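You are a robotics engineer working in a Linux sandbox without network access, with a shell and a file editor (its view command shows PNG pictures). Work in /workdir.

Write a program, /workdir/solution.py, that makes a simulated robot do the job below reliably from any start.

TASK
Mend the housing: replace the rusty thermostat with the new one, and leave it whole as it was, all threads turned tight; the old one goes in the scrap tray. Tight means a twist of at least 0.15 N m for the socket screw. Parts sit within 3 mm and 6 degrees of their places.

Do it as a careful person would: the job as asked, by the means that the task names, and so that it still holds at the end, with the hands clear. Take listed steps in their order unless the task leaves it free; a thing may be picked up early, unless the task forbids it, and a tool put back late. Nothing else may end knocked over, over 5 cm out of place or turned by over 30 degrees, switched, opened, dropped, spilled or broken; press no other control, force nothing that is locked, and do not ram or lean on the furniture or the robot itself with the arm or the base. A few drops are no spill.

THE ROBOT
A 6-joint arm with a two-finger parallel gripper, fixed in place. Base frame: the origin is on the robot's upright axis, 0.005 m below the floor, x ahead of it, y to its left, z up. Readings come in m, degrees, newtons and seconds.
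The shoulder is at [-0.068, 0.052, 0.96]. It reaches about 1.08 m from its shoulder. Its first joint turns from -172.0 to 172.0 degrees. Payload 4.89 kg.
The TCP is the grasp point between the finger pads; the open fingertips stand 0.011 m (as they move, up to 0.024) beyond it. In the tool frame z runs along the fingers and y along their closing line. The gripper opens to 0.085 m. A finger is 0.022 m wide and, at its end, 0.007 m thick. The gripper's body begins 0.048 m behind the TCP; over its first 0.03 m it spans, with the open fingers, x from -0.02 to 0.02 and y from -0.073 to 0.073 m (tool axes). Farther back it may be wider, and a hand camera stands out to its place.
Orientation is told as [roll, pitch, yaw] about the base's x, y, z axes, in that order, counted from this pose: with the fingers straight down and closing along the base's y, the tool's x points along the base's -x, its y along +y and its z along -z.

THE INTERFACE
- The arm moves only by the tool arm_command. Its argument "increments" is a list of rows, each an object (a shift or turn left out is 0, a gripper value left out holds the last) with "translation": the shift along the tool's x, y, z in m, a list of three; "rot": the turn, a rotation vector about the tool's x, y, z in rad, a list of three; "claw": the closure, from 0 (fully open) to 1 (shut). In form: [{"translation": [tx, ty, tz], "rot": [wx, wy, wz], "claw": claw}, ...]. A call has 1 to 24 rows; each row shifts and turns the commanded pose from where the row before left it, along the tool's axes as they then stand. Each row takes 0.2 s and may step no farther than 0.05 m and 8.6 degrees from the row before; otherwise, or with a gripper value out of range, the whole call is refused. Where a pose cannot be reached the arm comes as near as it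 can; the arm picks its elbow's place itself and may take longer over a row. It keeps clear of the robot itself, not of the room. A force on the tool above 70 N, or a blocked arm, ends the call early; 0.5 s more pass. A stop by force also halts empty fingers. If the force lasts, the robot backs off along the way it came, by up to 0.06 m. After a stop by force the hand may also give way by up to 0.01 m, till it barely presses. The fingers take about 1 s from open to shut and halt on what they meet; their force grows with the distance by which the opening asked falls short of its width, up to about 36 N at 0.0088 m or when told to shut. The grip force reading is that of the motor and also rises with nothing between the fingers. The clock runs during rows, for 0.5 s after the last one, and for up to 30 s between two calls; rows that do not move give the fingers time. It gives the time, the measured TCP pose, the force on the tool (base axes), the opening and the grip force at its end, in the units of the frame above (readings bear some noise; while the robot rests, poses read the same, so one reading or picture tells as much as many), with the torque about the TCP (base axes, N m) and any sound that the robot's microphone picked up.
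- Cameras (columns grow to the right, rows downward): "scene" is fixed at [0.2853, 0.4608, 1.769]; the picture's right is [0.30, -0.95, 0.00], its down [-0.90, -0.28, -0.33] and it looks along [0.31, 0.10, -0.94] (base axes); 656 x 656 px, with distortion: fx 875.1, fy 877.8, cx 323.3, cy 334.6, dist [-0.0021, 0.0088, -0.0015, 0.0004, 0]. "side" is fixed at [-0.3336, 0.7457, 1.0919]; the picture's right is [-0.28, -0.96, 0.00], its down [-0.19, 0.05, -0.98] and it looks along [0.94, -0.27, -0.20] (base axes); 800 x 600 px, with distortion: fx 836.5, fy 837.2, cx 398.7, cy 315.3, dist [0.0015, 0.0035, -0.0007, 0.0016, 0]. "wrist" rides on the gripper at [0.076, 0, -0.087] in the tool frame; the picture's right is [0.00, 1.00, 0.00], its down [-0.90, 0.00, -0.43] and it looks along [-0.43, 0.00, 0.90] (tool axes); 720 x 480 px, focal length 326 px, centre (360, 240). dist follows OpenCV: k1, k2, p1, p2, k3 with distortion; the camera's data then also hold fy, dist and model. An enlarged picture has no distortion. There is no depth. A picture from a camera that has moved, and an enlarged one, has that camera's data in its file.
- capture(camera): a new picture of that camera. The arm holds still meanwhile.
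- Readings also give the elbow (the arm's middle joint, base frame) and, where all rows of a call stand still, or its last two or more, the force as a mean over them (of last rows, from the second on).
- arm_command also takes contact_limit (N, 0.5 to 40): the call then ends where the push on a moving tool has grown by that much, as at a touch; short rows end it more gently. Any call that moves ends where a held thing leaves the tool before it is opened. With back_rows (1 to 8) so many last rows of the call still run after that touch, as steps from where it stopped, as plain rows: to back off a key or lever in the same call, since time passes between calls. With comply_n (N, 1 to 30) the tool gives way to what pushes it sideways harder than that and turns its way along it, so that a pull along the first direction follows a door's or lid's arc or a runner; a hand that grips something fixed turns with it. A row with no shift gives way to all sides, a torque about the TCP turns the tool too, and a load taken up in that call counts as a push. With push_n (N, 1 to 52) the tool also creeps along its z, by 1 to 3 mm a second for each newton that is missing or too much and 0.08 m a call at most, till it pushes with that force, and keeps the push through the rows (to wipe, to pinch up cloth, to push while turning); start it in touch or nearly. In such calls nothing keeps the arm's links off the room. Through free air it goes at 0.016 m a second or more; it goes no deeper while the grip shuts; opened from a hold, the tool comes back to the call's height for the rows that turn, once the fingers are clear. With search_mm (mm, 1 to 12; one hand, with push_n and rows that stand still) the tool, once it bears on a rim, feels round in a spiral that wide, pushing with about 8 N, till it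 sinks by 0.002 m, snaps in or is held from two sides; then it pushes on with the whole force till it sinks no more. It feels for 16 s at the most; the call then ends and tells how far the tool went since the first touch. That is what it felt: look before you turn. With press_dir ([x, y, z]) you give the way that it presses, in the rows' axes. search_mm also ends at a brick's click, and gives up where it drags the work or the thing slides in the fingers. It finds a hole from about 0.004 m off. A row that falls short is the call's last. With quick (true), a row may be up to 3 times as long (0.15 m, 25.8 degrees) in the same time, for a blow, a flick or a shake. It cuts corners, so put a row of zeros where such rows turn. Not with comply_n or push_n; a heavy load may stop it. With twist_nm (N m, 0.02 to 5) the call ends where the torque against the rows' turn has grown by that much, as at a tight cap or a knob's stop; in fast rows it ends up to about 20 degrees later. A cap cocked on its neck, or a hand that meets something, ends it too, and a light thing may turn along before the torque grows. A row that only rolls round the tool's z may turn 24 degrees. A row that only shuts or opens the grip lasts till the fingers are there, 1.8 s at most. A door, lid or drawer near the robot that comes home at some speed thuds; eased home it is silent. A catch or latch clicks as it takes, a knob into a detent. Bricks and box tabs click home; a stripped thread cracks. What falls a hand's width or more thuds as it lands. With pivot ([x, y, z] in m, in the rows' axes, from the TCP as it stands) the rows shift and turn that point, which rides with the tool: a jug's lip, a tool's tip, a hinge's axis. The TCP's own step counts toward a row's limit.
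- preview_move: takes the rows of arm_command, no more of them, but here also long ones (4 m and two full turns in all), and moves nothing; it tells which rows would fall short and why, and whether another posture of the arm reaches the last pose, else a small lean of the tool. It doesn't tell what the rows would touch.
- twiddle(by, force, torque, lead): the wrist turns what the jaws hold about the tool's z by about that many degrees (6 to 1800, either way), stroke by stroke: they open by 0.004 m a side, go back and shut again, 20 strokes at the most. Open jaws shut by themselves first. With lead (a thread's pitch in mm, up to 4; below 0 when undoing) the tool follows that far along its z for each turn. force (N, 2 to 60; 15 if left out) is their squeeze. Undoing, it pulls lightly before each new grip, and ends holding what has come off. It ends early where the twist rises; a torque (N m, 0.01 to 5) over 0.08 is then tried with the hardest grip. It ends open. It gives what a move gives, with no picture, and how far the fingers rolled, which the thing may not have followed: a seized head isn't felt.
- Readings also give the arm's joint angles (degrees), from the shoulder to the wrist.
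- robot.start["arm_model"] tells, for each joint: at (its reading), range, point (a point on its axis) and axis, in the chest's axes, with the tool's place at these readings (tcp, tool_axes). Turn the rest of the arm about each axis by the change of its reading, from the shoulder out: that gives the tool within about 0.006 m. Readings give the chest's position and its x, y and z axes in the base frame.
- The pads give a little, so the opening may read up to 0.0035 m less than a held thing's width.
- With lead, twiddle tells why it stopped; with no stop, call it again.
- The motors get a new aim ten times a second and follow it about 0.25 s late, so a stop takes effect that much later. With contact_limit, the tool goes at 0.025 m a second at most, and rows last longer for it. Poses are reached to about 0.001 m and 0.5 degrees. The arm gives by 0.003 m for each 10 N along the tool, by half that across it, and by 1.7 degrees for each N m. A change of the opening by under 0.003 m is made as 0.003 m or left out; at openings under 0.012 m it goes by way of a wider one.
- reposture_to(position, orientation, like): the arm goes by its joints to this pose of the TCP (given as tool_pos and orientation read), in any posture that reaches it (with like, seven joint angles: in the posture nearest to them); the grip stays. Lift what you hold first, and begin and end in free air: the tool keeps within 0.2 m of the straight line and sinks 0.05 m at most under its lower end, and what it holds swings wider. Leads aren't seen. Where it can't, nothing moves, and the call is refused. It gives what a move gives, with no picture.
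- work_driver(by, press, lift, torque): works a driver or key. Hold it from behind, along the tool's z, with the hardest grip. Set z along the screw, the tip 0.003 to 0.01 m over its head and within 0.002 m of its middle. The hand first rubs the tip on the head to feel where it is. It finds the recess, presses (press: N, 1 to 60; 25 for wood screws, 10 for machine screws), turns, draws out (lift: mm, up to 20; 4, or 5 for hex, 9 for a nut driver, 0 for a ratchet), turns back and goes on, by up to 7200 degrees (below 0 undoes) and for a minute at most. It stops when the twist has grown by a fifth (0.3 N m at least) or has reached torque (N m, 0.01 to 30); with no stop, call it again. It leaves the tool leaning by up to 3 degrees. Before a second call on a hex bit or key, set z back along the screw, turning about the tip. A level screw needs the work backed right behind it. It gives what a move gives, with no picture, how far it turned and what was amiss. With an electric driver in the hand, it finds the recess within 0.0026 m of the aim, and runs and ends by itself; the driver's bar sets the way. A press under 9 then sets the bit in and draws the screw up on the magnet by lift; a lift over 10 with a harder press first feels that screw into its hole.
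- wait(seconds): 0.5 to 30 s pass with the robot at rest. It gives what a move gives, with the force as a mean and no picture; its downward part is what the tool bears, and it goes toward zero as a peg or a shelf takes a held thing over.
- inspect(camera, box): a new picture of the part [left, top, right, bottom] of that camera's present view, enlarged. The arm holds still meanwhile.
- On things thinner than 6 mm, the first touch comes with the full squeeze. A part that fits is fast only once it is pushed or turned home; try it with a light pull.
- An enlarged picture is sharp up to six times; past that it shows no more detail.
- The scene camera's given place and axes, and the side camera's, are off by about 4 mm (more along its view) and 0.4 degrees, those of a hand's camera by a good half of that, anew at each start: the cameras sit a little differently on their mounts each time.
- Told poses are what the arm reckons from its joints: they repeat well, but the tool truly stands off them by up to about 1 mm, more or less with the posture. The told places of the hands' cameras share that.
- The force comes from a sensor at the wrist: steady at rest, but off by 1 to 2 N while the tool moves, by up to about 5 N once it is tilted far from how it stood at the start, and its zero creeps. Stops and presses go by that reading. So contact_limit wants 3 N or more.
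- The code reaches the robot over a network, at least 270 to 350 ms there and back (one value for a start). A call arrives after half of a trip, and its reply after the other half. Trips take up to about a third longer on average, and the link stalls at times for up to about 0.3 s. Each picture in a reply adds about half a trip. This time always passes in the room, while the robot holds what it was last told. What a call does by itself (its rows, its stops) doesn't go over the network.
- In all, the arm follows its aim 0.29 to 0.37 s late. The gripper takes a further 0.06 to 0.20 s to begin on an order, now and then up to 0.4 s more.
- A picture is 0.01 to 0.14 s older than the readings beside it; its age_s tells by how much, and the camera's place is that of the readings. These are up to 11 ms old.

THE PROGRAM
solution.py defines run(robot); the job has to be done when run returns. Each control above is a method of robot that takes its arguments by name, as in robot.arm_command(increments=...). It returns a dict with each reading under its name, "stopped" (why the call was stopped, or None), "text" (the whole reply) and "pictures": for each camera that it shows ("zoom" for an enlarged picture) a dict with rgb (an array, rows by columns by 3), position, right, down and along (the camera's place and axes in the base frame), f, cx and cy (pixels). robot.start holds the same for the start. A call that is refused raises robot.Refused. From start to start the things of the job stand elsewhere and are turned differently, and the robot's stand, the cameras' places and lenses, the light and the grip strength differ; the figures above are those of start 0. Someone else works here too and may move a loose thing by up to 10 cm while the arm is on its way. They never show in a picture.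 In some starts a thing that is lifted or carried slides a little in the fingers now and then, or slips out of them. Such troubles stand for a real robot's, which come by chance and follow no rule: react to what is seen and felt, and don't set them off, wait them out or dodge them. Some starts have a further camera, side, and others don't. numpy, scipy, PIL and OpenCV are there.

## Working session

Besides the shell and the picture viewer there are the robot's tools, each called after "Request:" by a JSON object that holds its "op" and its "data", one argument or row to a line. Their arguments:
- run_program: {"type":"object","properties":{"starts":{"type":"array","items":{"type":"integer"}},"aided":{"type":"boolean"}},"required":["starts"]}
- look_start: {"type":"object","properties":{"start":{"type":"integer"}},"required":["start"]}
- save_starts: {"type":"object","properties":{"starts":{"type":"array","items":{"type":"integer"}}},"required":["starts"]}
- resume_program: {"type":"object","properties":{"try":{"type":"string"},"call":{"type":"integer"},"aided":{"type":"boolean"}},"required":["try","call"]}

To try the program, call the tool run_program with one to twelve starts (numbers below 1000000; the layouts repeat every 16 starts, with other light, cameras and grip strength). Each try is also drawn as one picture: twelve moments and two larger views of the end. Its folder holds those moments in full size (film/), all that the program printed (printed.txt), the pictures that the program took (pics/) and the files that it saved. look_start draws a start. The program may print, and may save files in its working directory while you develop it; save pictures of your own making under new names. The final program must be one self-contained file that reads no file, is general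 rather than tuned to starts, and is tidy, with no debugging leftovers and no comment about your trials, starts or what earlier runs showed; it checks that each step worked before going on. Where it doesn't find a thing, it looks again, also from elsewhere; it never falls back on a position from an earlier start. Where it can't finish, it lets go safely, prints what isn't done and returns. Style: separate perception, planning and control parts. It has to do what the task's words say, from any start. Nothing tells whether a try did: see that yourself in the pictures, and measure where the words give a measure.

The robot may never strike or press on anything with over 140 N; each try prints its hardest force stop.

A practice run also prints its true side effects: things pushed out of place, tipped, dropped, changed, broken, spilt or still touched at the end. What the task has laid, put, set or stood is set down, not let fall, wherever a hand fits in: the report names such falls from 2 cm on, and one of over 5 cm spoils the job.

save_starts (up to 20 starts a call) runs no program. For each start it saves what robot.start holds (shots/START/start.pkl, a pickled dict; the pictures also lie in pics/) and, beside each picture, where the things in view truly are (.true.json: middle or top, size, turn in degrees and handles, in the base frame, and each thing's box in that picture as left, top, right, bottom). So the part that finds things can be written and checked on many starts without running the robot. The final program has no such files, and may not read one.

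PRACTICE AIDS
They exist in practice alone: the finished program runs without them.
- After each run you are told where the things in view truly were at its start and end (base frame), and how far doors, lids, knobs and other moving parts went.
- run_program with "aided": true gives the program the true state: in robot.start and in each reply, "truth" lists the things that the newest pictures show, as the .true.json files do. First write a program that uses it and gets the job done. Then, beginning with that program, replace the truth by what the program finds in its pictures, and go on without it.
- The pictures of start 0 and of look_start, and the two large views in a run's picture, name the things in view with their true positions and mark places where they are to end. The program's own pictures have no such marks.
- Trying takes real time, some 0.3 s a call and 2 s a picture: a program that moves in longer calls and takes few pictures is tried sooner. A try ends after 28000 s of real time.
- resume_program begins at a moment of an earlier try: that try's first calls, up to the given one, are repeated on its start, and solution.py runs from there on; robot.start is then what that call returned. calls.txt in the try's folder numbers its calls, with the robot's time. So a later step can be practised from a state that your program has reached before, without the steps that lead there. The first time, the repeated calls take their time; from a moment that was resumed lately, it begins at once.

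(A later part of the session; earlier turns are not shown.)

```bash
cd /workdir && cat src/40_job.py
```

```text
# ======================================================================================
# The job
# ======================================================================================

def first_found(find, views):
    return next(filter(None, map(find, views)), None)


class Bench:
    """What is known of where things are: places holds where parts were put, loose where they were last seen."""

    def __init__(self):
        self.housing = None
        self.tray = None
        self.places = {}
        self.loose = {}

    def at(self, x, y, z, yaw=0.0):
        """An upright pose, given in the housing frame."""
        return self.housing @ Pose.upright((x, y, z), yaw)

    def height(self, pose):
        return pose.position[2] - self.housing.position[2]

    def raised(self, pose, height):
        return pose.shifted((height - self.height(pose)) * UP)

    def screw_place(self, side, lift=0.0):
        return self.at(side * SCREW_SPACING, 0, SCREW_SEAT + lift, 90 + 90 * side)

    def is_in_thread(self, side, place):
        return np.linalg.norm(self.screw_place(side, THREAD_LENGTH / 2).local(place.position)) < THREAD_LENGTH

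    def is_loose(self, part):
        place = self.places.get(part.name)
        return part in (NEW, OUTLET) and (place is None or self.height(place) < 0.001)

    def tray_floor(self):
        """The middle of the tray's floor, drawn a little toward the robot to spare reach."""
        return self.tray((0, 0, TRAY_FLOOR)) * (0.99, 0.99, 1)

    def is_scrapped(self, pose):
        x, y, z = self.tray.local(pose(THERMOSTAT_HEIGHT / 2 * UP))
        return abs(x) < TRAY_HALF[0] - 0.015 and abs(y) < TRAY_HALF[1] - 0.015 and z < TRAY_RIM + 0.006

    def terrain(self, without, leaflet=LEAFLET_FOOT):
        """The map of the bench, less one part."""
        places = {**self.places, **self.loose, without.name: None}
        things = [(places[part.name], part.body.solids) for part in PARTS if places.get(part.name)]
        things += [(self.housing, FIXED_SOLIDS), (self.tray, TRAY_SOLIDS), (self.at(0, leaflet, 0), LEAFLET_SOLIDS)]
        unsteady = [places[NEW.name]] if NEW.name in self.loose and places[NEW.name] else []
        things += [(place, [drum((0, 0.023), (THERMOSTAT_HEIGHT, 0.023))]) for place in unsteady]
        return Terrain(self.housing, things, [place.position for place in unsteady])

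    def terrain_about(self, part, pose):
        """The map of the bench round a fallen part, which must lie in front of the leaflet."""
        return self.terrain(part, max(LEAFLET_FOOT, self.housing.local(pose(part.body.corners))[:, 1].max() + 0.03))


class Scout(Bench):
    """Takes the empty hand about the bench and finds things with its camera."""

    def __init__(self, robot):
        super().__init__()
        self.arm = Arm(robot)
        self.rounds = []
        self.hints = []

    # ---- getting about ----

    def overhead(self, hand):
        """The hand upright and clear of everything on the bench, as nearly over one of its poses as the arm reaches."""
        pose = self.raised(Pose.upright(hand.position, hand.yaw), max(TRAVEL_HEIGHT, self.height(hand)))
        nearer = (pose.shifted(-share * pose.position * (1, 1, 0)) for share in np.arange(0, 0.3, 0.015))
        return next(filter(self.arm.can_reach, nearer), pose)

    def rise(self):
        arm = self.arm
        if self.height(arm.aim) < TRAVEL_HEIGHT - 0.003:
            back = arm.aim @ Pose(min(0.012, TRAVEL_HEIGHT - self.height(arm.aim)) * UP)
            arm.move(*filter(arm.can_reach, [back]), self.overhead(back), stride=0.02)

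    def travel(self, goal, opening=None):
        self.rise()
        self.arm.move(self.overhead(goal), opening=opening)
        self.arm.move(goal, stride=0.02)

    def within_reach(self, goal):
        return self.arm.can_reach(self.overhead(goal), goal)

    def go_to_look(self, goal):
        """Take the open hand to a pose, or as far toward it as the arm reaches."""
        self.rise()
        with contextlib.suppress(OutOfReach):
            self.arm.move(self.overhead(goal), opening=FULL_OPENING)

    # ---- things that stand ----

    def first_views(self):
        """Pictures of the room, from where the arm stands and then from over the bench."""
        arm = self.arm
        view = arm.look_from_above()
        yield view
        x, y, z = view.on_level(view.centre, arm.pose.position[2] + 0.06)
        for turn in (0, 25, -25, 50, -50):
            arm.move(Pose.upright(z * UP, np.degrees(np.arctan2(y, x)) + turn) @ Pose((0.6, 0, 0)))
            yield arm.look()
            yield arm.look_from_above()

    def bench_views(self):
        """Pictures of the bench from the hand camera, each from another place."""
        for spot in VIEW_SPOTS:
            self.go_to_look(self.at(*spot, 90))
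            yield self.arm.look()

    def seek(self, name, find, views=None):
        pose = first_found(find, views or self.bench_views())
        if pose is None:
            raise Trouble(f"the {name} was not found")
        return pose

    def screw_lift(self, side):
        """Feel with the shut fingers how far a screw stands above its seat."""
        arm = self.arm
        touch = self.screw_place(side).shifted((SCREW_LENGTH + FINGERTIP) * UP)
        above = touch.shifted(0.014 * UP)
        if np.linalg.norm(touch.local(arm.aim.position)[:2]) < 0.005:
            arm.move(above, stride=0.01)
        else:
            self.travel(above, 0)
        arm.set_fingers(0)
        if not arm.feel(-0.024 * UP):
            self.places[SCREWS[side].name] = None
            raise Trouble("no screw was felt where there should be one")
        lift = self.height(arm.pose) - self.height(touch)
        arm.move(arm.aim.shifted(0.007 * UP))
        note("LIFT", side, round(lift * 1000, 2))
        return lift

    def survey(self):
        """Find the housing's frame: roughly, then from close by on several sides, and its height by touch."""
        arm = self.arm
        self.housing = self.seek("housing", find_housing, self.first_views())
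        self.housing = self.seek("housing", find_housing)
        sightings = []
        for place, edges in (((-0.03, 0, 0.175, 180), HOUSING_EDGES), ((0, 0, 0.18, 90), HOUSING_EDGES),
                             ((0.16, 0.015, 0.175, 90), STAND_EDGES), ((0.03, 0, 0.175, 0), HOUSING_EDGES)):
            self.go_to_look(self.at(*place))
            sightings.append((arm.look(self.housing(points_of(edges))), edges))
        fit, arm.mount_error = calibrate(sightings, self.housing)
        self.housing = fit.pose
        if fit.support < 0.6:
            raise Trouble("the housing was not made out")
        fit, arm.mount_error = calibrate(sightings, self.housing.shifted(self.screw_lift(-1) * UP), level_known=True)
        self.housing = fit.pose
        self.places = {KEY.name: self.at(*KEY_SLEEVE, STAND_TOP), OUTLET.name: self.at(0, 0, OUTLET_SEAT),
                       OLD.name: self.at(0, 0, THERMOSTAT_SEAT),
                       **{screw.name: self.screw_place(side) for side, screw in SCREWS.items()}}

    def find_standing(self, part, view, frame, half=(0.45, 0.3)):
        if part is OUTLET:
            return find_outlet(view, frame, half)
        return find_thermostat(view, frame, half, rusty=part is OLD)

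    def look_round(self, count=3):
        """Picture the bench from so many places, and note where the loose things stand; gives the views."""
        def tray_in(view):
            return find_tray(view, self.housing.position[2])

        views = list(itertools.islice(self.bench_views(), count))
        self.tray = first_found(tray_in, views) or self.tray or self.seek("tray", tray_in)
        self.loose = {}
        for part in filter(self.is_loose, PARTS):
            place = first_found(lambda view: self.find_standing(part, view, self.housing), views)
            if place:
                self.loose[part.name] = self.raised(place, 0)
        return views

    def look_closer(self, part, rough):
        """The pose of a thermostat or of the outlet that stands near a place, or None."""
        rough = Pose(rough.position, self.housing.rotation)
        self.go_to_look(self.raised(rough @ Pose.upright((0, 0.03, 0), 90), TRAVEL_HEIGHT))
        view = self.arm.look(rough(points_of(rectangle(0.03 * UP, (part.radius + 0.02,) * 2, "light", 0))))
        return self.find_standing(part, view, rough, (0.06, 0.06))

    def look_at(self, part, pose, margin=0.008):
        eye = pose.local((self.arm.pose @ self.arm.mount).position)
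        points = pose(points_of(part.edges(eye)))
        return self.arm.look(np.concatenate([points + margin * way for way in (*np.eye(3), *-np.eye(3))]))

    def seen_at(self, part, place):
        """Where the hand camera shows a part that should be at a place, or None if it is not there."""
        fit = check_place(self.look_at(part, place), part.edges, place)
        note("SEEN", part.name, place.local(fit.pose.position) * 1000, round(fit.pose.yaw - place.yaw, 1), round(fit.support, 2))
        return fit.pose if fit.support > 0.4 else None

    # ---- things that have fallen ----

    def close_views(self, part, point, sides):
        """Enlarged pictures of a place from several sides."""
        views = []
        for goal in vantages(part, point, sides, self.terrain_about(part, Pose(point)), self.arm.mount.position):
            self.go_to_look(goal)
            views.append(self.arm.look(point + (part.body.height + 0.01) * np.concatenate([np.eye(3), -np.eye(3)])))
        return views

    def could_be(self, part, pose):
        """Whether a pose is above the bench and is not that of another thing that looks like the part."""
        twins = [self.loose.get(other.name) or self.places.get(other.name)
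                 for other in PARTS if other.body is part.body and other.name != part.name]
        middle, apart = part.body.middle, 0.02 if part in (OLD, NEW) else 0.007
        return (self.housing.local(pose(part.body.corners))[:, 2].min() > -0.005
                and not pierces(self.housing.local(pose([middle])), part.mimics)
                and all(np.linalg.norm(pose(middle) - twin(middle)) > apart for twin in twins if twin))

    def search(self, part, views, sides):
        """Seek a part, however it lies, where the views show a change on the bench and where it has lately been."""
        recent, older = (changed_places(self.rounds[k], views, self.housing, part.body.height) for k in (-1, 0))
        levels = self.housing.position[2] + np.array([0, PLATE_TOP])
        tried, fits = [], []
        for point in recent[:2] + [hint(part.body.middle) for hint in self.hints] + recent[2:] + older:
            if all(np.linalg.norm(point - other) > 0.012 for other in tried):
                tried.append(point)
                fit = find_body(self.close_views(part, point, sides), part.body, point, levels)
                note("FOUND", part.name, self.housing.local(point) * 1000, self.housing.local(fit.pose(part.body.middle)) * 1000, round(fit.pose.tilt), round(fit.support, 2))
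                if self.could_be(part, fit.pose):
                    fits.append(fit)
                    if fit.support > 0.43:
                        break
        fits = [fit for fit in fits if fit.support > 0.33]
        if not fits:
            return None
        pose = best_of(fits).pose
        return (part in (OUTLET, OLD, NEW) and pose.tilt < 8 and self.look_closer(part, pose)) or pose


class Handler(Scout):
    """Takes parts and puts them down, and gets back those that slip out of the fingers."""

    def __init__(self, robot):
        super().__init__(robot)
        self.carried = None
        self.held = None
        self.misses = []

    # ---- taking and putting ----

    def take(self, part):
        """Grip a part, wherever it has got to."""
        arm = self.arm
        sink = part.body.height - part.grip.position[2] + FINGERTIP + 0.007
        place = self.places.get(part.name)
        for _ in range(5):
            place = place or self.locate(part)
            loose = self.height(place) < 0.001
            self.travel(place.shifted(sink * UP) @ part.grip, part.opening)
            seen = self.seen_at(part, place)
            if loose and (seen is None or np.linalg.norm(place.local(seen.position)[:2]) > 0.002):
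                place = seen and self.raised(seen, 0)
                continue
            if not arm.feel(-sink * UP, stride=0.002):
                arm.set_fingers(0)
                if arm.holds(part):
                    return self.hold(part, place)
                arm.set_fingers(part.opening)
            place, self.hints = None, [place]
        raise Trouble(f"the {part.name} could not be gripped")

    def hold(self, part, place):
        """Note that a part has been gripped at a place."""
        self.carried, self.held = part, part.grip.inverse()
        self.places[part.name], self.hints = None, [place]

    def lift(self, depth, way=UP):
        """Draw the held part out of its seat."""
        goal = self.arm.aim.position + depth * way
        for _ in range(3):
            if not self.arm.feel(goal - self.arm.aim.position, limit=10, stride=0.003):
                return
        raise Trouble(f"the {self.carried.name} is stuck")

    def check_grip(self):
        """See how the held part sits in the fingers; gives how far its foot has slid."""
        part, first = self.carried, self.held
        if not self.arm.holds(part):
            raise Trouble(f"the {part.name} is no longer held as it was")
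        for _ in range(5 if part.edges else 0):
            before = self.held
            fit = fit_held(self.look_at(part, self.arm.pose @ before, 0.012), part.edges, before)
            note("HELD", part.name, (part.grip @ fit.pose).position * 1000, (part.grip @ fit.pose).turn, round(fit.support, 2))
            if fit.support > 0.4:
                self.held = fit.pose
            if np.linalg.norm(self.held.position - before.position) < 0.004 and (before.inverse() @ self.held).tilt < 4:
                break
        return np.linalg.norm(self.held.position - first.position)

    def hand_for(self, place):
        """The pose of the hand that brings the held part to a place.  A screw is left leaning."""
        hand = place @ self.held.inverse()
        if self.carried in SCREWS.values():
            hand = place.shifted(place.position - place(self.held.position))
        return hand

    def route_to(self, goal):
        """The safest way that the arm can take with the held part to above a pose of the hand."""
        arm, part = self.arm, self.carried
        corners = part.body.corners
        points = np.concatenate([hand_points(part.width), self.held(corners), self.held(corners * (0.5, 0.5, 1))])
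        terrain = self.terrain(part)
        for gap in (min(0.006 + 0.22 * part.body.height, 0.022), 0.005):
            for route in low_routes(terrain, arm.aim, goal, arm.bearing, points, gap, part.body is OUTLET_BODY):
< truncated lines 312-391 >
....linalg.norm(place.local(seen.position)[:2]) < 0.002
                and np.radians(abs(wrapped(seen.yaw - place.yaw))) * part.radius < 0.0016)

    # ---- mishaps ----

    def ready_place(self, part, pose):
        """The place of a part if it stands upright where its usual grip has room, else None."""
        if pose.tilt > 8:
            return None
        place = Pose.upright(pose(0.8 * part.body.height * UP) - 0.8 * part.body.height * UP, pose.yaw)
        place = self.raised(place, 0) if self.height(place) < 0.002 else place
        turns = range(0, 180, 15) if part.body.is_round else [0]
        terrain, points = self.terrain_about(part, pose), part.grip(hand_points(part.opening))
        for margin, turn in itertools.product((0.01, 0.004, 0.001), turns):
            turned = facing(place @ Pose.spin(turn), self.housing.yaw + 90 - part.grip.yaw)
            if terrain.headroom(turned(points), margin) > 0.001 and self.within_reach(turned @ part.grip):
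                return turned
        return None

    def is_untried(self, hand):
        offsets = [miss.inverse() @ hand for miss in self.misses]
        return all(np.linalg.norm(offset.position) > 0.01 or offset.tilt + abs(wrapped(offset.yaw, 180)) > 15
                   for offset in offsets)

    def reach_in(self, hand, opening):
        """Feel along the fingers toward a pose of the hand, and end just clear of whatever they meet."""
        arm, back = self.arm, hand.rotation[:, 2]
        self.travel(hand @ STAND_OFF, opening)
        if not arm.feel(hand.position + 0.008 * back - arm.aim.position, stride=0.003):
            arm.feel(-0.009 * back)
        arm.follow([Step(arm.aim.shifted(0.001 * back))])

    def nudge(self, part, pose):
        """Push a part that cannot be pinched where it lies a little way into the open."""
        for hand, shift in nudges(part, pose, self.terrain_about(part, pose)):
            if self.is_untried(hand) and self.within_reach(hand @ STAND_OFF):
                note("NUDGE", shift @ self.housing.rotation * 1000, round(hand.tilt), round(hand.yaw - self.housing.yaw))
                self.misses.append(hand)
                self.reach_in(hand, 0)
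                self.arm.feel(shift, limit=6)
                return self.arm.move(self.arm.aim @ STAND_OFF, stride=0.008)

    def pick_up(self, part, pose):
        """Pinch a part that lies at a pose and lift it; tells whether it is held.

        A shank gives too little hold for lifting; a screw is only drawn into the open by it.
        """
        arm = self.arm
        choices = pinch_choices(part, pose, self.terrain_about(part, pose))
        for choice in choices:
            hand = pose @ choice.grip
            if self.is_untried(hand) and self.within_reach(hand @ STAND_OFF):
                note("PINCH", choice.width, choice.grip.position * 1000, round(choice.grip.tilt), "hand", round(hand.tilt), round(hand.yaw - self.housing.yaw), len(choices), [c is choice for c in choices].index(True))
                self.reach_in(hand, choice.opening)
                arm.set_fingers(0)
                if arm.holds(choice) and choice.width == SCREW_SHANK:
                    arm.feel(-0.026 * pose.rotation[:, 2] * (1, 1, 0), limit=8, stride=0.002)
                elif arm.holds(choice):
                    self.hold(choice, pose)
                    self.lift(STAND_OFF.position[2], hand.rotation[:, 2])
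                    return True
                self.misses.append(hand)
                arm.set_fingers(choice.opening)
                arm.move(arm.aim @ STAND_OFF, stride=0.008)
                return False
        self.nudge(part, pose)
        return False

    def stand_up(self):
        """Set the held part down where it belongs, or else where it can be found and taken in the usual way."""
        part = self.carried
        if part.body is KEY_BODY and can_stand(part, self.held):
            self.set_down(self.housing([(*KEY_SLEEVE, STAND_TOP)]), SLEEVE_TOP - STAND_TOP, snug=True)
        elif part.name == OLD.name:
            self.set_down([self.tray_floor()], TRAY_RIM)
        else:
            places = free_places(self.terrain(part), [(0, 0, 0)], 0.06 + part.radius / 2, self.arm.pose.position)
            self.set_down([place.position for place in places[:80]], 0.005, to_rise=not can_stand(part, self.held))
        self.places[part.name] = None

    def locate(self, part):
        """Search the bench for a part, and stand it up if it has fallen; gives its place."""
        self.places[part.name] = None
        setbacks = 0
        for attempt in itertools.takewhile(lambda _: setbacks < 7, range(12)):
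            views = self.look_round(3 + setbacks)
            pose = self.loose.get(part.name)
            if pose:
                pose = self.look_closer(part, pose)
                if not pose and attempt == 0:
                    continue
            pose = self.raised(pose, 0) if pose else self.search(part, views, VIEW_SIDES[::(-1) ** setbacks])
            if not pose:
                setbacks += 3
                continue
            place = pose if part is OLD and self.is_scrapped(pose) else self.ready_place(part, pose)
            if place:
                return place
            self.hints = [pose]
            if self.pick_up(part, pose):
                self.stand_up()
            else:
                setbacks += 1
        raise Lost(f"the {part.name} could not be found and stood up")

    def place_of(self, part):
        self.places[part.name] = self.places[part.name] or self.locate(part)
        return self.places[part.name]

    def let_go(self):
        """Open the fingers, after setting down whatever is still between them."""
        arm = self.arm
        arm.set_fingers(0)
        if arm.opening > 0.004:
            with contextlib.suppress(Dropped):
                arm.feel(-self.height(arm.aim) * UP, stride=0.003)
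        self.carried = self.carried._replace(opening=min(max(self.carried.opening, arm.opening + 0.01), FULL_OPENING))
        self.release(None)

    def free_hand(self, trouble):
        """After a mishap, put down whatever the hand still holds."""
        if self.carried and not isinstance(trouble, Dropped) and self.arm.opening > 0.004:
            self.carried = self.carried._replace(width=self.arm.opening)
            with contextlib.suppress(Trouble):
                self.lift(0.02)
                self.stand_up()
        if self.carried:
            self.let_go()

    def persist(self, step):
        """Repeat a step till it tells that it has worked."""
        if not self.carried:
            self.rounds = self.rounds[:1] + [self.look_round()]
        failure = Trouble("it failed again and again")
        for _ in range(5):
            try:
                if step():
                    return
            except Lost:
                raise
            except Trouble as trouble:
                note("TROUBLE", trouble)
                failure = trouble
                self.free_hand(trouble)
        raise failure


class Job(Handler):
    """The steps of the repair."""

    # ---- the key ----

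    def turn_key(self):
        """Swing the key's handle round in its sleeve, away from the holes that take the screws."""
        place = self.at(*KEY_SLEEVE, STAND_TOP, 90)
        self.take(KEY)
        self.arm.move(place @ KEY.grip)
        self.release(place)
        return True

    def return_key(self, yaw=0.0):
        """Put the key in its sleeve; tells whether it is seen to stand there."""
        place = self.at(*KEY_SLEEVE, STAND_TOP, yaw)
        if not self.carried:
            self.take(KEY)
        self.put(place, SLEEVE_TOP - STAND_TOP)
        self.rise()
        self.places[KEY.name] = self.seen_at(KEY, place) and place
        return self.places[KEY.name] is not None

    def key_over(self, side):
        """Hold the key over a screw; where it has slid askew in the fingers, grip it anew in its sleeve."""
        for last in (False, False, True):
            if not self.carried:
                self.take(KEY)
                self.lift(SLEEVE_TOP - STAND_TOP)
            places = leanings(self.at(side * SCREW_SPACING, 0, SCREW_SEAT + SCREW_LENGTH + 0.005, 90))
            reached = (place for place in places if self.arm.can_reach(self.hand_for(place.shifted(0.01 * UP))))
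            self.hover(next(reached, places[-1]))
            if last or (self.held.tilt < 3 and abs(self.held.position[0]) < 0.006):
                return
            self.return_key(90)

    def tighten(self, side):
        """Draw a screw up with the key, and prove the twist with the key still in the socket."""
        arm = self.arm
        self.key_over(side)
        arm.drive(by=360, press=10, lift=5, torque=0.5)
        key = arm.pose @ self.held
        seated = abs(self.height(key) - (SCREW_SEAT + SCREW_LENGTH - SOCKET_DEPTH)) < 0.002
        tight = seated and arm.wring(self.at(side * SCREW_SPACING, 0, 0), -30, 0.22)
        note("TIGHT", side, round(self.height(key) * 1000, 1), tight, arm.twist)
        if tight:
            arm.follow([Step(arm.aim @ Pose.spin(4))])
        self.lift(0.01)
        return tight

    def crack(self, side):
        """Start a screw that is too tight for the fingers."""
        self.key_over(side)
        self.arm.drive(by=-90, press=10, lift=5, torque=2)
        self.lift(0.01)
        return self.return_key(90)

    # ---- the screws ----

    def straddle(self, middle, way):
        """Bring the open fingers down beside a screw head from just above it, ready for a stroke."""
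        arm = self.arm
        arm.move(self.raised(middle @ Pose.spin(-way * SWING), self.height(arm.aim)), opening=SCREW.opening)
        if arm.feel((self.height(middle) - self.height(arm.aim)) * UP, stride=0.002):
            raise Trouble("the fingers met something at a screw")

    def strokes(self, middle, way, count, **options):
        turn, back = stroke_steps(middle, way, **options)
        if self.arm.follow(count * (turn + back)):
            raise Trouble("the hand was stopped while turning a screw")

    def unscrew(self, side):
        """Turn a screw out with the fingers; tells whether it has come free and is held."""
        arm = self.arm
        lift = self.screw_lift(side)
        middle = self.screw_place(side) @ SCREW.grip
        self.straddle(middle, 1)
        self.strokes(middle, 1, 2, squeeze=SCREW.width)
        self.strokes(middle, 1, int((THREAD_LENGTH - lift) / STROKE_LEAD) - 1)
        middle = middle.shifted(0.006 * UP)
        turn, back = stroke_steps(middle, 1, 0.0013)
        arm.move(turn[0].pose)
        for _ in range(14):
            arm.follow(turn)
            if not arm.feel(0.004 * UP) and arm.holds(SCREW):
                arm.set_fingers(0)
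                self.hold(SCREWS[side], self.screw_place(side, THREAD_LENGTH))
                return True
            arm.follow(turn[-1:] + back)
        return False

    def remove_screw(self, side):
        if not self.is_in_thread(side, self.place_of(SCREWS[side])):
            self.take(SCREWS[side])
        elif not self.unscrew(side):
            if self.screw_lift(side) < THREAD_PITCH:
                self.persist(lambda: self.crack(side))
            return False
        self.lift(0.014)
        self.put(self.at(*STAND_HOLES[side]), STAND_TOP - STAND_HOLES[side][2])
        return True

    def run_down(self, side, lift):
        """Turn a screw in with the fingers, from just above it; tells whether its head has come down."""
        middle = self.screw_place(side) @ SCREW.grip
        for _ in range(3):
            self.straddle(middle.shifted(0.001 * UP), -1)
            self.strokes(middle.shifted(0.001 * UP), -1, 4, pull=-0.001)
            self.strokes(middle, -1, int(lift / STROKE_LEAD))
            lift = self.screw_lift(side)
            if lift < 0.001:
                return True
        return False

    def fit_screw(self, side):
        """Put a screw in and run it down; one that has stuck on its way down is first taken out again."""
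        if not self.is_in_thread(side, self.place_of(SCREWS[side])):
            self.take(SCREWS[side])
        elif not self.unscrew(side):
            return self.run_down(side, self.screw_lift(side))
        self.lift(0.018)
        self.put(self.screw_place(side, THREAD_LENGTH), OUTLET_FLANGE)
        return self.run_down(side, THREAD_LENGTH)

    # ---- the outlet and the thermostats ----

    def remove_outlet(self):
        self.take(OUTLET)
        self.lift(0.024)
        place = free_places(self.terrain(OUTLET), points_of(FLANGE_EDGES), 0.035, self.housing.position)[0]
        self.put(place, 0.008, snug=False)
        return True

    def scrap_old(self):
        if not self.is_scrapped(self.place_of(OLD)):
            self.take(OLD)
            self.lift(0.039)
            self.set_down([self.tray_floor()], TRAY_RIM)
            self.look_round()
            if not self.is_scrapped(self.places[OLD.name]):
                self.places[OLD.name] = None
        return self.places[OLD.name] is not None

    def seat(self, part, height, depth):
        self.take(part)
        self.lift(0.01)
        place = facing(self.at(0, 0, height), (self.arm.pose @ self.held).yaw)
        self.put(place, depth)
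        return self.sits(part, place)

    # ---- the whole ----

    def withdraw(self):
        if self.housing:
            self.go_to_look(self.at(0, -0.1, 0.26, 90))

    def plan(self):
        def again(step, *details):
            return lambda: self.persist(lambda: step(*details))

        return [
            ("find the housing", self.survey),
            ("turn the key aside", again(self.turn_key)),
            ("take the right screw out", again(self.remove_screw, 1)),
            ("take the left screw out", again(self.remove_screw, -1)),
            ("lift the outlet off", again(self.remove_outlet)),
            ("scrap the rusty thermostat", again(self.scrap_old)),
            ("seat the new thermostat", again(self.seat, NEW, THERMOSTAT_SEAT, 0.039)),
            ("put the outlet back", again(self.seat, OUTLET, OUTLET_SEAT, 0.024)),
            ("put the left screw in", again(self.fit_screw, -1)),
            ("put the right screw in", again(self.fit_screw, 1)),
            ("tighten the left screw", again(self.tighten, -1)),
            ("tighten the right screw", again(self.tighten, 1)),
            ("put the key back", again(self.return_key)),
            ("take the hand away", self.withdraw),
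        ]


def run(robot):
    job = Job(robot)
    steps = job.plan()
    for index, (_, step) in enumerate(steps):
        try:
            step()
        except (Trouble, robot.Refused) as trouble:
            print(f"Stopped: {trouble}.  Not done: {'; '.join(name for name, _ in steps[index:])}.")
            with contextlib.suppress(Trouble, robot.Refused):
                job.free_hand(trouble)
                job.withdraw()
            return
    print("Done.")
```

```bash
cd /workdir && sed -n 305,395p src/40_job.py && cat src/30_control.py
```

```text
        """The safest way that the arm can take with the held part to above a pose of the hand."""
        arm, part = self.arm, self.carried
        corners = part.body.corners
        points = np.concatenate([hand_points(part.width), self.held(corners), self.held(corners * (0.5, 0.5, 1))])
        terrain = self.terrain(part)
        for gap in (min(0.006 + 0.22 * part.body.height, 0.022), 0.005):
            for route in low_routes(terrain, arm.aim, goal, arm.bearing, points, gap, part.body is OUTLET_BODY):
                if arm.can_reach(*route):
                    return route
        raise OutOfReach(f"the {part.name} cannot be brought to its place")

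    def hover(self, place):
        """Bring the held part to a place in free air."""
        arm, part = self.arm, self.carried
        self.hints = self.hints[:1] + [place]
        arm.move(*self.route_to(self.hand_for(place)), stride=0.026)
        self.check_grip()
        sink = self.height(arm.aim) - self.height(self.hand_for(place))
        if sink > 0.02 and arm.feel(-sink * UP, limit=6, stride=0.005):
            raise Trouble(f"something is in the way of the {part.name}")
        for _ in range(3):
            arm.move(self.hand_for(place), stride=0.015)
            if self.check_grip() < 0.0008:
                break

    def lower(self, place, snug):
        """Let the held part down by feel; tells whether it came to rest at the height of the place."""
        arm = self.arm
        is_screw = self.carried in SCREWS.values()
        on_rim, home = (0.008, 0.004) if is_screw else (0.0015, 0.0025)

        def left():
            return self.height(arm.pose @ self.held) - self.height(place)

        touched = left() > 0.011 and arm.feel((0.009 - left()) * UP, stride=0.0015)
        lean = (arm.pose @ self.held).rotation[:, 2] * (1, 1, 0)
        if is_screw and left() < 0.011 and np.linalg.norm(lean) > 0.05:
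            arm.feel(-0.022 * lean - 0.002 * UP, limit=15, stride=0.0005)
            touched = False
        touched = touched or arm.feel(-(left() + 0.007) * UP)
        note("LOWER", self.carried.name, touched, round(left() * 1000, 1))
        if snug and touched and left() > on_rim:
            arm.ease_in()
            note("EASED", round(left() * 1000, 1))
        if snug and self.carried.body is KEY_BODY and (not self.carried.edges or self.held.tilt > LOOSE_SWING):
            return touched and left() < 0.012 and arm.is_fenced_in()
        return touched and -0.008 < left() < (home if snug else 0.012)

    def release(self, place):
        self.arm.set_fingers(self.carried.opening)
        self.places[self.carried.name] = place
        self.loose.pop(self.carried.name, None)
        self.carried = None

    def put(self, place, depth, snug=True):
        """Set the held part down in a seat that is so deep."""
        doubt = 0.0012 if self.carried.edges else 0.004
        for x, y in ((0, 0), (0, 0), (1, 0), (-1, 0), (0, 1), (0, -1)):
            self.hover(place.shifted(self.housing.rotation @ (doubt * x, doubt * y, depth + 0.007)))
            if self.lower(place, snug):
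                return self.release(place)
            self.lift(0.006)
        raise Trouble(f"the {self.carried.name} did not go down to its place")

    def set_down(self, spots, depth, snug=False, to_rise=False):
        """Put the held part on the first of some spots that will do, as upright as the arm can.

        A part that is to rise is laid so that it can be stood up with a new pinch.
        """
        part = self.carried
        terrain, points = self.terrain(part), hand_points(part.opening)
        for count, spot in itertools.product((3, None), spots):
            for place in itertools.islice(landings(part, self.held, spot), count):
                hand = self.hand_for(place)
                if (terrain.headroom(hand(points), 0.004) > -0.002
                        and (not to_rise or has_room_to_rise(part, place, terrain))
                        and self.arm.can_reach(hand.shifted((depth + 0.05) * UP), hand)):
                    return self.put(place, depth, snug)
        raise OutOfReach(f"the {part.name} cannot be brought to its place")

    def sits(self, part, place):
        """Look whether a part that has just been put down is true in its seat."""
        self.arm.move(self.arm.aim.shifted(0.04 * UP), stride=0.015)
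        self.arm.move(place.shifted(0.05 * UP) @ part.grip, opening=FULL_OPENING, stride=0.002)
        seen = self.seen_at(part, place)
        self.places[part.name] = seen and self.raised(seen, self.height(place))
        return (seen is not None and np.linalg.norm(place.local(seen.position)[:2]) < 0.002
                and np.radians(abs(wrapped(seen.yaw - place.yaw))) * part.radius < 0.0016)

    # ---- mishaps ----

# ======================================================================================
# Control
# ======================================================================================

class Arm:
    """Moves the hand, and keeps the pose that the robot was last told to take."""

    TOOL_AXES = np.array([-1.0, 1.0, -1.0])

    def __init__(self, robot):
        self.robot = robot
        self.reading = robot.start
        self.aim, self.aim_readings = self.pose, 3
        self.mount_error = Pose()
        self.lens = View(robot.capture(camera="wrist")["pictures"]["wrist"])
        self.mount = self.pose.inverse() @ self.lens.told

    @property
    def pose(self):
        turn = Rotation.from_euler("xyz", self.reading["orientation"], degrees=True)
        return Pose(self.reading["tool_pos"], turn.as_matrix())

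    @property
    def bearing(self):
        return self.reading["joint angles"][0]

    @property
    def opening(self):
        return self.reading["gripper_width"]

    @property
    def twist(self):
        return self.reading["ft_torque"][2]

    def holds(self, part):
        return -0.004 < self.opening - part.width < 0.002

    def row(self, before, step):
        change = before.inverse() @ step.pose
        row = {"translation": np.round(self.TOOL_AXES * change.position, 7).tolist(),
               "rot": np.round(self.TOOL_AXES * np.radians(change.turn), 7).tolist()}
        if step.opening is not None:
            row["claw"] = float(np.clip(1 - step.opening / FULL_OPENING, 0, 1))
        return row

    def forget_aim(self):
        self.aim, self.aim_readings = self.pose, 1

    def follow(self, steps, **options):
        """Go through the steps; gives why the robot stopped on the way, or None."""
        for first in range(0, len(steps), 24):
            part = steps[first:first + 24]
            poses = [self.aim] + [step.pose for step in part]
            self.reading = self.robot.arm_command(increments=list(map(self.row, poses, part)), **options)
            self.aim = poses[-1]
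            stopped = self.reading["stopped"]
            if stopped:
                self.aim = self.pose
                if "row's line" not in stopped:
                    self.forget_aim()
                if "left the tool" in stopped:
                    raise Dropped("a part slipped out of the fingers")
                return stopped
            if "out of reach" in self.reading["text"]:
                self.forget_aim()
                raise OutOfReach("a place is out of the arm's reach")
        return None

    def steps_through(self, goals, stride, opening=None):
        return [step for start, goal in zip((self.aim, *goals), goals)
                for step in straight_steps(start, goal, self.bearing, stride, opening)]

    def can_reach(self, *goals):
        steps = self.steps_through(goals, 0.1)
        steps = steps[::-1 - len(steps) // 24][::-1]
        rows = list(map(self.row, [self.aim] + [step.pose for step in steps], steps))
        return "fall short" not in self.robot.preview_move(increments=rows)["text"]

    def move(self, *goals, stride=0.035, opening=None):
        """Go through free air.  Readings scatter about the aim, so their running mean corrects it."""
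        for route in (goals, goals[-1:]):
            stopped = self.follow(self.steps_through(route, stride, opening))
            if stopped:
                raise Trouble(f"the arm was stopped on its way ({stopped})")
            error = self.aim.inverse() @ self.pose
            if np.linalg.norm(error.position) < 0.004 and np.linalg.norm(error.turn) < 2:
                self.aim_readings = min(self.aim_readings + 1, 5)
                self.aim = self.aim @ Pose.nudge(error.position / self.aim_readings, error.turn / self.aim_readings)
                return
            self.forget_aim()
        raise Trouble("the hand did not get to where it was sent")

    def feel(self, shift, limit=4.0, stride=0.001):
        """Go slowly in a straight line; tells whether something was in the way."""
        start = self.aim
        stopped = self.follow(self.steps_through([start.shifted(shift)], stride), contact_limit=limit)
        if stopped and "row's line" in stopped:
            self.aim = start.shifted(shift * ((self.pose.position - start.position) @ shift) / (shift @ shift))
        return bool(stopped)

    def ease_in(self):
        """Push lightly and feel round till the held part sinks into its seat."""
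        down = self.TOOL_AXES * (-UP @ self.aim.rotation)
        self.follow([Step(self.aim)] * 4, push_n=8, search_mm=3, press_dir=down.tolist())
        self.forget_aim()

    def is_fenced_in(self):
        """Whether the held part meets a wall close by on both sides."""
        middle, touches = self.aim.shifted(0.003 * UP), []
        for way in (1, -1):
            self.follow([Step(middle)])
            touches.append(self.feel(0.008 * way * middle.rotation[:, 1]))
        self.follow([Step(middle), Step(middle.shifted(-0.001 * UP))])
        return all(touches)

    def wring(self, axis, angle, twist):
        """Turn slowly about a frame's z axis; tells whether that twist was met."""
        steps = [Step(axis @ Pose.spin(turn) @ axis.inverse() @ self.aim)
                 for turn in np.linspace(0, angle, 25)[1:]]
        return "torque" in (self.follow(steps, twist_nm=twist) or "")

    def set_fingers(self, opening):
        for _ in range(3):
            with contextlib.suppress(Dropped):
                self.follow([Step(self.aim, opening), Step(self.aim), Step(self.aim)])
                return

    def drive(self, **options):
        self.reading = self.robot.work_driver(**options)
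        self.forget_aim()

    def look(self, points=None):
        """A picture from the hand camera, enlarged on some points if they are given."""
        if points is None:
            picture = self.robot.capture(camera="wrist")["pictures"]["wrist"]
        else:
            self.lens.pose = self.pose @ self.mount @ self.mount_error
            pixels = self.lens.project(points)
            low = np.clip(pixels.min(0) - 12, 0, self.lens.size - 40)
            high = np.clip(pixels.max(0) + 12, low + 40, self.lens.size)
            picture = self.robot.inspect(camera="wrist", box=[int(edge) for edge in (*low, *high)])["pictures"]["zoom"]
        return View(picture, self.mount_error, self.pose, self.opening)

    def look_from_above(self):
        return View(self.robot.capture(camera="scene")["pictures"]["scene"])
```

```bash
cd /workdir && cat src/10_perception.py | sed -n 300,542p; cat dev/x_screws2.py; cat dev/hook.py; cat dev/x_limit.py
```

```text
    for outline in blobs(view.channels["yellowness"] > 0.4, 400):
        middle, sides, yaw = bounding_box(view.on_level(outline, bench + 0.7 * TRAY_RIM))
        if np.abs(np.sort(sides)[::-1] / 2 - TRAY_HALF).max() < 0.016:
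            return Pose.upright((*middle[:2], bench), yaw + 90 * (sides[1] > sides[0]))
    return None


def level_grid(frame, half, z, step):
    """A level lattice of points about a frame's origin."""
    x, y = np.meshgrid(np.arange(-half[0], half[0], step), np.arange(-half[1], half[1], step))
    return frame(np.stack([x, y, np.full_like(x, z)], -1))


def peaks(grid, score, least, apart, count):
    """The points of a lattice with the highest scores, no two of them close together."""
    places = []
    while len(places) < count and score.max() > least:
        places.append(grid[np.unravel_index(np.argmax(score), score.shape)])
        score = score * (np.linalg.norm((grid - places[-1]) * (1, 1, 0.4), axis=-1) > apart)
    return places


def ring_places(view, frame, half, z, dark, bright, count=4, step=0.001):
    """Where a level ring of radius dark is darker, all the way round, than one of radius bright."""
    grid = level_grid(frame, half, z, step)
    level = np.log(view.at("light", grid) + 15)
    score = np.zeros_like(level)
    for angle in np.radians(np.arange(0, 360, 15)):
        def ring(radius):
            shift = np.round(radius / step * np.array([np.sin(angle), np.cos(angle)])).astype(int)
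            return np.roll(level, shift, (0, 1))
        score += np.clip(ring(bright) - ring(dark), -0.5, 0.5) / 12
    return [place - z * UP for place in peaks(grid, score * view.shows(grid), 0.35, 0.015, count)]


def rustiness(view, pose):
    disc = arc((0, 0, THERMOSTAT_DISC[1]), 0.021, "redness", 1).points
    return float(np.median(view.at("redness", pose(disc))))


def find_thermostat(view, frame, half, rusty):
    """The rusty or the new thermostat, standing near a frame's origin and at its height, or None."""
    places = ring_places(view, frame, half, THERMOSTAT_DISC[1], 0.0259, 0.0215)
    fits = [fit_upright([(view, SEAL_EDGES)], Pose(place), (0.005, 0.002, 1), (6, 3)) for place in places]
    fits = [fit for fit in fits if fit.support > 0.55 and (rustiness(view, fit.pose) > 0.25) == rusty]
    return turned_to_fit(view, best_of(fits).pose, bridge_edges(), 180) if fits else None


def bridge_edges():
    """The thermostat's bridge: a flat top with a sloping leg at each end."""
    top, foot, side = THERMOSTAT_HEIGHT, THERMOSTAT_DISC[1] + 0.001, BRIDGE_WIDTH / 2 - 0.0001
    edges = rectangle((0, 0, top), (0.009, side), "light", 0, 8)
    for end in (1, -1):
        edges += [segment((end * 0.009, y, top), (end * 0.0222, y, foot), "light", 0, 8) for y in (side, -side)]
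    return edges


def turned_to_fit(view, pose, edges, period):
    """The pose, turned about its upright so that the picture shows the edges most strongly."""
    points = points_of(edges)
    tangents = np.concatenate([edge.tangents for edge in edges])

    def strength(trial):
        pixels = view.project(trial(points))
        along = view.project(trial(points + 1e-4 * tangents)) - pixels
        across = 1.5 * along[:, ::-1] * (1, -1) / (np.linalg.norm(along, axis=1, keepdims=True) + 1e-12)
        channel = edges[0].channel
        return np.sqrt(np.abs(view.sample(channel, pixels + across) - view.sample(channel, pixels - across))).sum()

    return max((pose @ Pose.spin(yaw) for yaw in np.arange(-period / 2, period / 2)), key=strength)


def find_outlet(view, frame, half):
    """The outlet, standing near a frame's origin and at its height, or None."""
    fits = []
    for place in ring_places(view, frame, half, OUTLET_HEIGHT, OUTLET_BORE - 0.002, OUTLET_BORE + 0.0012):
        bore = fit_upright([(view, BORE_EDGES)], Pose(place, frame.rotation), (0.005, 0.001, 1), (8, 3))
        if bore.support > 0.6:
            turned = turned_to_fit(view, bore.pose, FLANGE_EDGES, 180)
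            edges = outlet_edges(turned.local(view.pose.position))
            fits.append(fit_upright([(view, edges)], turned, (0.005, 0.001, 3), (6, 3, 2)))
    fits = [fit for fit in fits if fit.support > 0.5]
    return best_of(fits).pose if fits else None


def check_place(view, edges_of, pose):
    """Fit a thing that should be standing at about a pose."""
    edges = edges_of(pose.local(view.pose.position))
    return best_of(fit_upright([(view, edges)], pose, (0.003, 0.002, 3), reaches) for reaches in ((6, 3), (16, 8, 3)))


def fit_held(view, edges_of, held):
    """The pose in the hand of a thing between the fingers, which may have slid or swung on the pads."""
    pinch = Pose((0, 0, -0.016))

    def refined(start, reaches):
        def arrange(change):
            return view.hand @ pinch @ Pose.nudge(change[:3], change[3:]) @ pinch.inverse() @ start

        edges = edges_of((view.hand @ start).local(view.pose.position))
        lean = 2 if start.tilt > LOOSE_SWING else 0.1
        fit = fit_edges([(view, edges)], arrange, (0.005, 0.0005, 0.005, lean, 8, 1), reaches)
        return Fit(view.hand.inverse() @ fit.pose, fit.support)

    slides = [(x, 0, 0) for x in (0, -0.003, 0.003, -0.007, 0.007)] + [(0, 0, -0.011)]
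    starts = [pinch @ Pose.nudge(slide, (0, swing, 0)) @ pinch.inverse() @ held
              for slide in slides for swing in (0, -6, 6, -13, 13)]
    fits = [refined(held, (4, 3))] + [refined(start, (18, 8, 3)) for start in starts]
    return refined(best_of(fits).pose, (3, 2))


def changes(before, after, bench):
    """How surely each pixel of a picture differs from an earlier picture taken from about the same place."""
    pixels = np.stack(np.meshgrid(*map(np.arange, after.size)), -1)
    source = before.project(after.on_level(pixels, bench + 0.02)).astype(np.float32)
    old = np.log(cv2.remap(before.colours, source, None, cv2.INTER_LINEAR, borderMode=cv2.BORDER_REPLICATE) + 25)
    new = np.log(after.colours + 25)
    new -= np.median(new - old, (0, 1))
    gaps = []
    for shift in np.ndindex(3, 3):
        gap = new - (old + np.roll(old, np.subtract(shift, 1), (0, 1))) / 2
        grey = gap.mean(-1)
        gaps.append(np.maximum(grey, -0.6 * grey) + 2.5 * np.linalg.norm(gap - grey[..., None], axis=-1))
    return np.clip((np.min(gaps, 0) - 0.1) / 0.12, 0, 1).astype(np.float32)


def changed_places(earlier, later, housing, size, count=5):
    """Where two rounds of pictures show that a thing of some size has come or gone, the likeliest first."""
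    bench = housing @ Pose((0, -0.04, 0))
    grid = np.array([level_grid(bench, (0.42, 0.23), z, 0.003) for z in np.arange(0.006, 0.1, 0.01)])
    total, seen = 0.0, 0.5
    for before, after in zip(earlier, later):
        change = changes(before, after, bench.position[2])
        after.channels["change"] = np.sqrt(cv2.GaussianBlur(change, (0, 0), 200 * size))
        shown = after.shows(grid)
        total, seen = total + shown * after.at("change", grid), seen + shown
    return peaks(grid, total / seen - 0.5 * housing.local(grid)[..., 2], 0.15, 0.02 + size / 2, count)


def hidden_by(solid, points, eye, growth):
    """Which of the points a convex solid, grown by a little, hides from the eye."""
    slope = (eye - points) @ solid.equations[:, :3].T
    crossing = (growth - points @ solid.equations[:, :3].T - solid.equations[:, 3]) / (slope + 1e-12)
    return np.where(slope < 0, crossing, 0).max(1) < np.where(slope < 0, 1, crossing).min(1)


def body_edges(body, eye, fineness=24):
    """The outlines and rims of a body as an eye on any side of it sees them."""
    turn = Rotation.align_vectors([UP], [eye])[0]
    spacing = body.height / fineness
    curves = [(None, *arc((x, 0, z), radius, "", 0, int(6.3 * radius / spacing))[:2]) for x, z, radius in body.rims]
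    for solid in body.solids:
        seen = turn.apply(solid.points - eye)
        order = cv2.convexHull((seen[:, :2] / -seen[:, 2:]).astype(np.float32), returnPoints=False)[:, 0]
        order = np.append(order, order[0])
        run = np.append(0, np.cumsum(np.linalg.norm(np.diff(seen[order, :2], axis=0), axis=1)))
        before, middle, after = (
            np.column_stack([np.interp(np.arange(0, run[-1], spacing) + k * spacing, run, values, period=run[-1])
                             for values in solid.points[order].T]) for k in (-0.3, 0, 0.3))
        curves.append((solid, middle, (after - before) / spacing))
    points, tangents = (np.concatenate([curve[k] for curve in curves]) for k in (1, 2))
    hidden = np.zeros(len(points), bool)
    for solid in body.solids:
        growth = [-0.0003 if owner in (None, solid) else 0.0002 for owner, curve, _ in curves for _ in curve]
        hidden |= hidden_by(solid, points, eye, np.array(growth)[:, None])
    return [Edge(points[~hidden], tangents[~hidden], "light red", 0)]


def edge_maps(view):
    """For each of twelve directions across, how well each pixel lies near an edge of the picture."""
    level = np.log(view.colours + 25)
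    dx, dy = (cv2.Sobel(level, -1, *order) / 8 for order in ((1, 0), (0, 1)))
    doubled = ((dx + 1j * dy) ** 2).sum(-1)
    strength = np.clip(np.sqrt(np.abs(doubled)) / 0.08, 0, 1)
    maps = [strength * np.cos(np.angle(doubled) / 2 - angle) ** 8 for angle in np.arange(12) * np.pi / 12]
    maps = [cv2.dilate(each.astype(np.float32), np.ones((3, 3))) for each in maps]
    maps = np.array([cv2.GaussianBlur(each, (0, 0), 1) for each in maps])
    return maps - 0.5 * maps.mean(0)


def body_guesses(views, body, near):
    """Poses of a body with its middle near a point, the ones that best match the pictures' edges first."""
    lattice = np.arange(-0.55, 0.56, 0.05) * body.height
    centres = near + np.stack(np.meshgrid(lattice, lattice, lattice), -1).reshape(-1, 3)
    pad = 100
    maps = [np.pad(edge_maps(view), ((0, 0), (pad, pad), (pad, pad))) for view in views]
    cells = [np.clip(np.round(view.project(centres)), 0, view.size - 1).astype(int) for view in views]

    def likeness(view, pose, layers):
        edge, = body_edges(body, pose.local(view.pose.position), 14)
        pixels = view.project(pose(edge.points))
        along = view.project(pose(edge.points + 1e-4 * edge.tangents)) - pixels
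        ways = np.round(np.arctan2(along[:, 1], along[:, 0]) * 12 / np.pi + 6).astype(int) % 12
        shifts = np.clip(np.round(pixels - view.project(near)).astype(int) + pad, 0, 2 * pad)
        width, height = view.size
        return sum(layers[way, y:y + height, x:x + width] for way, (x, y) in zip(ways, shifts)) / (len(ways) + 20)

    guesses = []
    for tilt, roll in itertools.product(range(0, 181, 15), [0] if body.is_round else range(0, 180, 15)):
        for bearing in np.linspace(0, 360, round(24 * np.sin(np.radians(tilt))) or 1, endpoint=False):
            turned = lying(body, (0, 0, 0), bearing, tilt, roll)
            score = sum(likeness(view, turned.shifted(near), layers)[cell[:, 1], cell[:, 0]]
                        for view, layers, cell in zip(views, maps, cells))
            guesses.append((score.max(), turned.shifted(centres[score.argmax()])))
    return [pose for _, pose in sorted(guesses, key=lambda guess: -guess[0])]


def lying(body, middle, bearing, tilt, roll):
    """The pose of a body whose axis is tilted toward a bearing."""
    turn = Rotation.from_euler("ZYZ", (bearing, tilt, roll), degrees=True)
    return Pose(middle, turn.as_matrix()) @ Pose(-body.middle)


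def find_body(views, body, near, levels):
    """The pose of a body near a point, however it lies.  levels: heights of flat tops that it may rest on."""
    rough = [view.coarser(near, body.height / 100 + 0.00025) for view in views]
    fine = [view.coarser(near, body.height / 200 + 0.00016) for view in views]
    middle = Pose(body.middle)

    def refined(pose, pictures, reaches, freedom=1.0):
        def arrange(change):
            centre = Pose(pose(middle.position))
            return centre @ Pose.nudge(change[:3], change[3:]) @ centre.inverse() @ pose

        sightings = [(view, body_edges(body, pose.local(view.pose.position))) for view in pictures]
        return fit_edges(sightings, arrange, (0.003, 0.003, 0.003 * freedom, 8 * freedom, 8 * freedom, 8), reaches)

    guesses = [refined(pose, rough, (5, 3)).pose for pose in body_guesses(rough, body, near)[:16]]
    fit = best_of(refined(pose, fine, (5, 4)) for pose in guesses)
    for _ in range(2):
        fit = best_of([fit, *(refined(fit.pose, fine, reaches) for reaches in WIDE_AND_NARROW)])
    for rest, level in itertools.product((0, body.toppled), levels):
        hinge = np.cross(UP, fit.pose.rotation[:, 2])
        turn = Pose.nudge(turn=hinge / (np.linalg.norm(hinge) + 1e-9) * (rest - fit.pose.tilt))
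        resting = Pose(fit.pose(middle.position), turn.rotation @ fit.pose.rotation) @ middle.inverse()
        sunk = level - resting(body.corners)[:, 2].min()
        if abs(rest - fit.pose.tilt) * body.height < 0.6 and abs(sunk) < 0.004:
            settled = best_of(refined(resting.shifted(sunk * UP), fine, reaches, 0.002) for reaches in WIDE_AND_NARROW)
            if settled.support > 0.45 * fit.support:
                return Fit(settled.pose, fit.support)
    return fit


def _exp(job):
    arm = job.arm
    job.survey(); job.persist(job.turn_key); job.persist(lambda: job.remove_screw(1))
    rng = np.random.default_rng(int(abs(job.housing.position[0]) * 1e7))
    part = SCREWS[1]
    for i in range(4):
        note('=====', 20 + i, 'trial')
        state = {'go': True}
        def step():
            if state['go']:
                state['go'] = False
                job.take(part); job.lift(0.018)
                T = job.terrain(part)
                while True:
                    x, y = rng.uniform(0.03, 0.075) * rng.choice([1, 1, -1]), rng.uniform(-0.06, 0.04)
                    if T.headroom(job.housing([(x, y, 0.009)]), 0.009) > 0: break
                job.hover(job.at(x, y, 0.09, rng.uniform(0, 180)))
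                pts = np.concatenate([hand_points(0.03), job.held(corners_of(part.body.solids))])
                goal = arm.aim @ Pose((0, 0, -0.03)) @ Pose.nudge(turn=(0, rng.choice([-22, 22]), 0)) @ Pose((0, 0, 0.03))
                arm.move(goal); arm.move(goal.shifted((0.008 - T.headroom(goal(pts), 0.004)) * UP), stride=0.01)
                arm.set_fingers(0.028); arm.move(arm.aim.shifted(0.04 * UP))
                note('FUMBLE', np.array([x, y]) * 1000)
                raise Dropped('fumbled')
            return job.remove_screw(1)
        job.persist(step)
        print('ok', end=' ')
Job.plan = lambda self: [('exp', lambda: _exp(self))]
# ---------------- development hook ----------------
import pickle as _pk, traceback as _tb
np.set_printoptions(precision=2, suppress=True, linewidth=200)
_LOG = None
_JOB = [None]
def note(*a):
    print(*a, file=_LOG, flush=True)
class _Proxy:
    def __init__(s, r):
        s._r = r; s.start = r.start; s.Refused = r.Refused; s.n = 0; s.seen = {}
    def __getattr__(s, name):
        def call(**kw):
            s.n += 1
            o = getattr(s._r, name)(**kw)
            H = _JOB[0].housing if _JOB[0] is not None and _JOB[0].housing is not None else Pose()
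            k = {a: (len(b) if a == 'increments' else b) for a, b in kw.items()}
            if 'tool_pos' in o:
                p = H.inverse() @ Pose(o['tool_pos'], Rotation.from_euler('xyz', o['orientation'], degrees=True).as_matrix())
                extra = [f'{a}={o[a]}' for a in o if 'sound' in a or 'heard' in a]
                note(f"{s.n} t={o['time_s']} {name[:3]} {list(k.values())} p={p.position*1000} y={p.yaw:.1f} tl={p.tilt:.1f} F={np.array(o.get('mean force', o['force']))@H.rotation} T={np.array(o['ft_torque'])@H.rotation} w={o['gripper_width']*1000:.1f} g={o['gripper_force']}", (o['stopped'] or '')[:170], *extra)
                if name not in ('arm_command', 'wait') or 'short' in o['text']: note('   TEXT', o['text'].split('chest axes')[-1].split('\n', 1)[-1])
            else:
                note(s.n, name, k, o['text'][:200].replace('\n', ' ') if 'preview' in name and 'fall short' in o['text'] else '')
            if name in ('capture', 'inspect') and _JOB[0] is not None:
                a = _JOB[0].arm
                pic = list(o['pictures'].values())[0]
                _pk.dump(dict(n=s.n, pos=np.array(pic['position']), f=pic['f'], cx=pic['cx'], age=pic.get('age_s'), H=(H.position, H.rotation), hand=(a.pose.position, a.pose.rotation), err=(a.mount_error.position, a.mount_error.rotation), w=a.opening, truth=o.get('truth'), stack=[f.name for f in _tb.extract_stack()[:-1]][-7:]), open('views.pkl', 'ab'))
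            lines = []
            for t in o.get('truth') or []:
                if 'centre' in t: lines.append((t['name'], tuple(t['centre']), t.get('yaw'), t.get('tilt'), tuple(t.get('foot_top_z', ()))))
            for l in lines:
                if l not in s.seen.get(l[0], []):
                    note('      *', l[0], H.local(l[1]) * 1000, 'yaw', None if l[2] is None else round(wrapped(l[2] - H.yaw)), 'tilt', l[3], (np.array(l[4]) - H.position[2]) * 1000)
            for l in lines: s.seen[l[0]] = [m for m in lines if m[0] == l[0]]
            return o
        return call
_run = run
_plan = Job.plan
_init = Job.__init__
def _init2(self, robot):
    _init(self, robot); _JOB[0] = self
Job.__init__ = _init2
def _state(job):
    def enc(v):
        if isinstance(v, Part): return ('PART', v.name)
        if isinstance(v, Pose): return ('POSE', v.position.tolist(), v.rotation.tolist())
        if isinstance(v, list): return [enc(x) for x in v]
        if isinstance(v, dict): return {k: enc(x) for k, x in v.items()}
        if isinstance(v, np.ndarray): return v.tolist()
        if isinstance(v, np.floating): return float(v)
        return v
    return dict(job={k: enc(v) for k, v in vars(job).items() if k not in ('arm', 'robot', 'rounds', 'loose')}, arm={k: enc(v) for k, v in vars(job.arm).items() if k not in ('robot', 'reading', 'lens')})
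RESUME = None
def _plan2(self):
    steps = _plan(self)
    if RESUME:
        def dec(v):
            if isinstance(v, tuple) and v and v[0] == 'POSE': return Pose(v[1], v[2])
            if isinstance(v, tuple) and v and v[0] == 'PART': return [p for p in (KEY, OUTLET, OLD, NEW, *SCREWS.values()) if p.name == v[1]][0]
            if isinstance(v, list): return [dec(x) for x in v]
            if isinstance(v, dict): return {k: dec(x) for k, x in v.items()}
            return v
        for k, v in RESUME['job'].items(): setattr(self, k, dec(v))
        for k, v in RESUME['arm'].items(): setattr(self.arm, k, dec(v))
        steps = steps[RESUME['index']:RESUME.get('stop')]
    def wrap(i, name, f):
        def g():
            note('=====', i, name)
            print(repr(dict(_state(self), index=i, name=name, call=self.arm.robot.n)), file=open('states.txt', 'a'))
            f()
        return name, g
    return [wrap(i + (RESUME['index'] if RESUME else 0), *s) for i, s in enumerate(steps)]
Job.plan = _plan2
def run(robot):
    global _LOG
    _LOG = open('log.txt', 'w')
    _run(_Proxy(robot))
_fol0 = Arm.follow
def _follow0(self, steps, **kw):
    if self.robot.n > globals().get('MAXCALLS', 1300): raise RuntimeError('too many calls')
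    return _fol0(self, steps, **kw)
Arm.follow = _follow0
```

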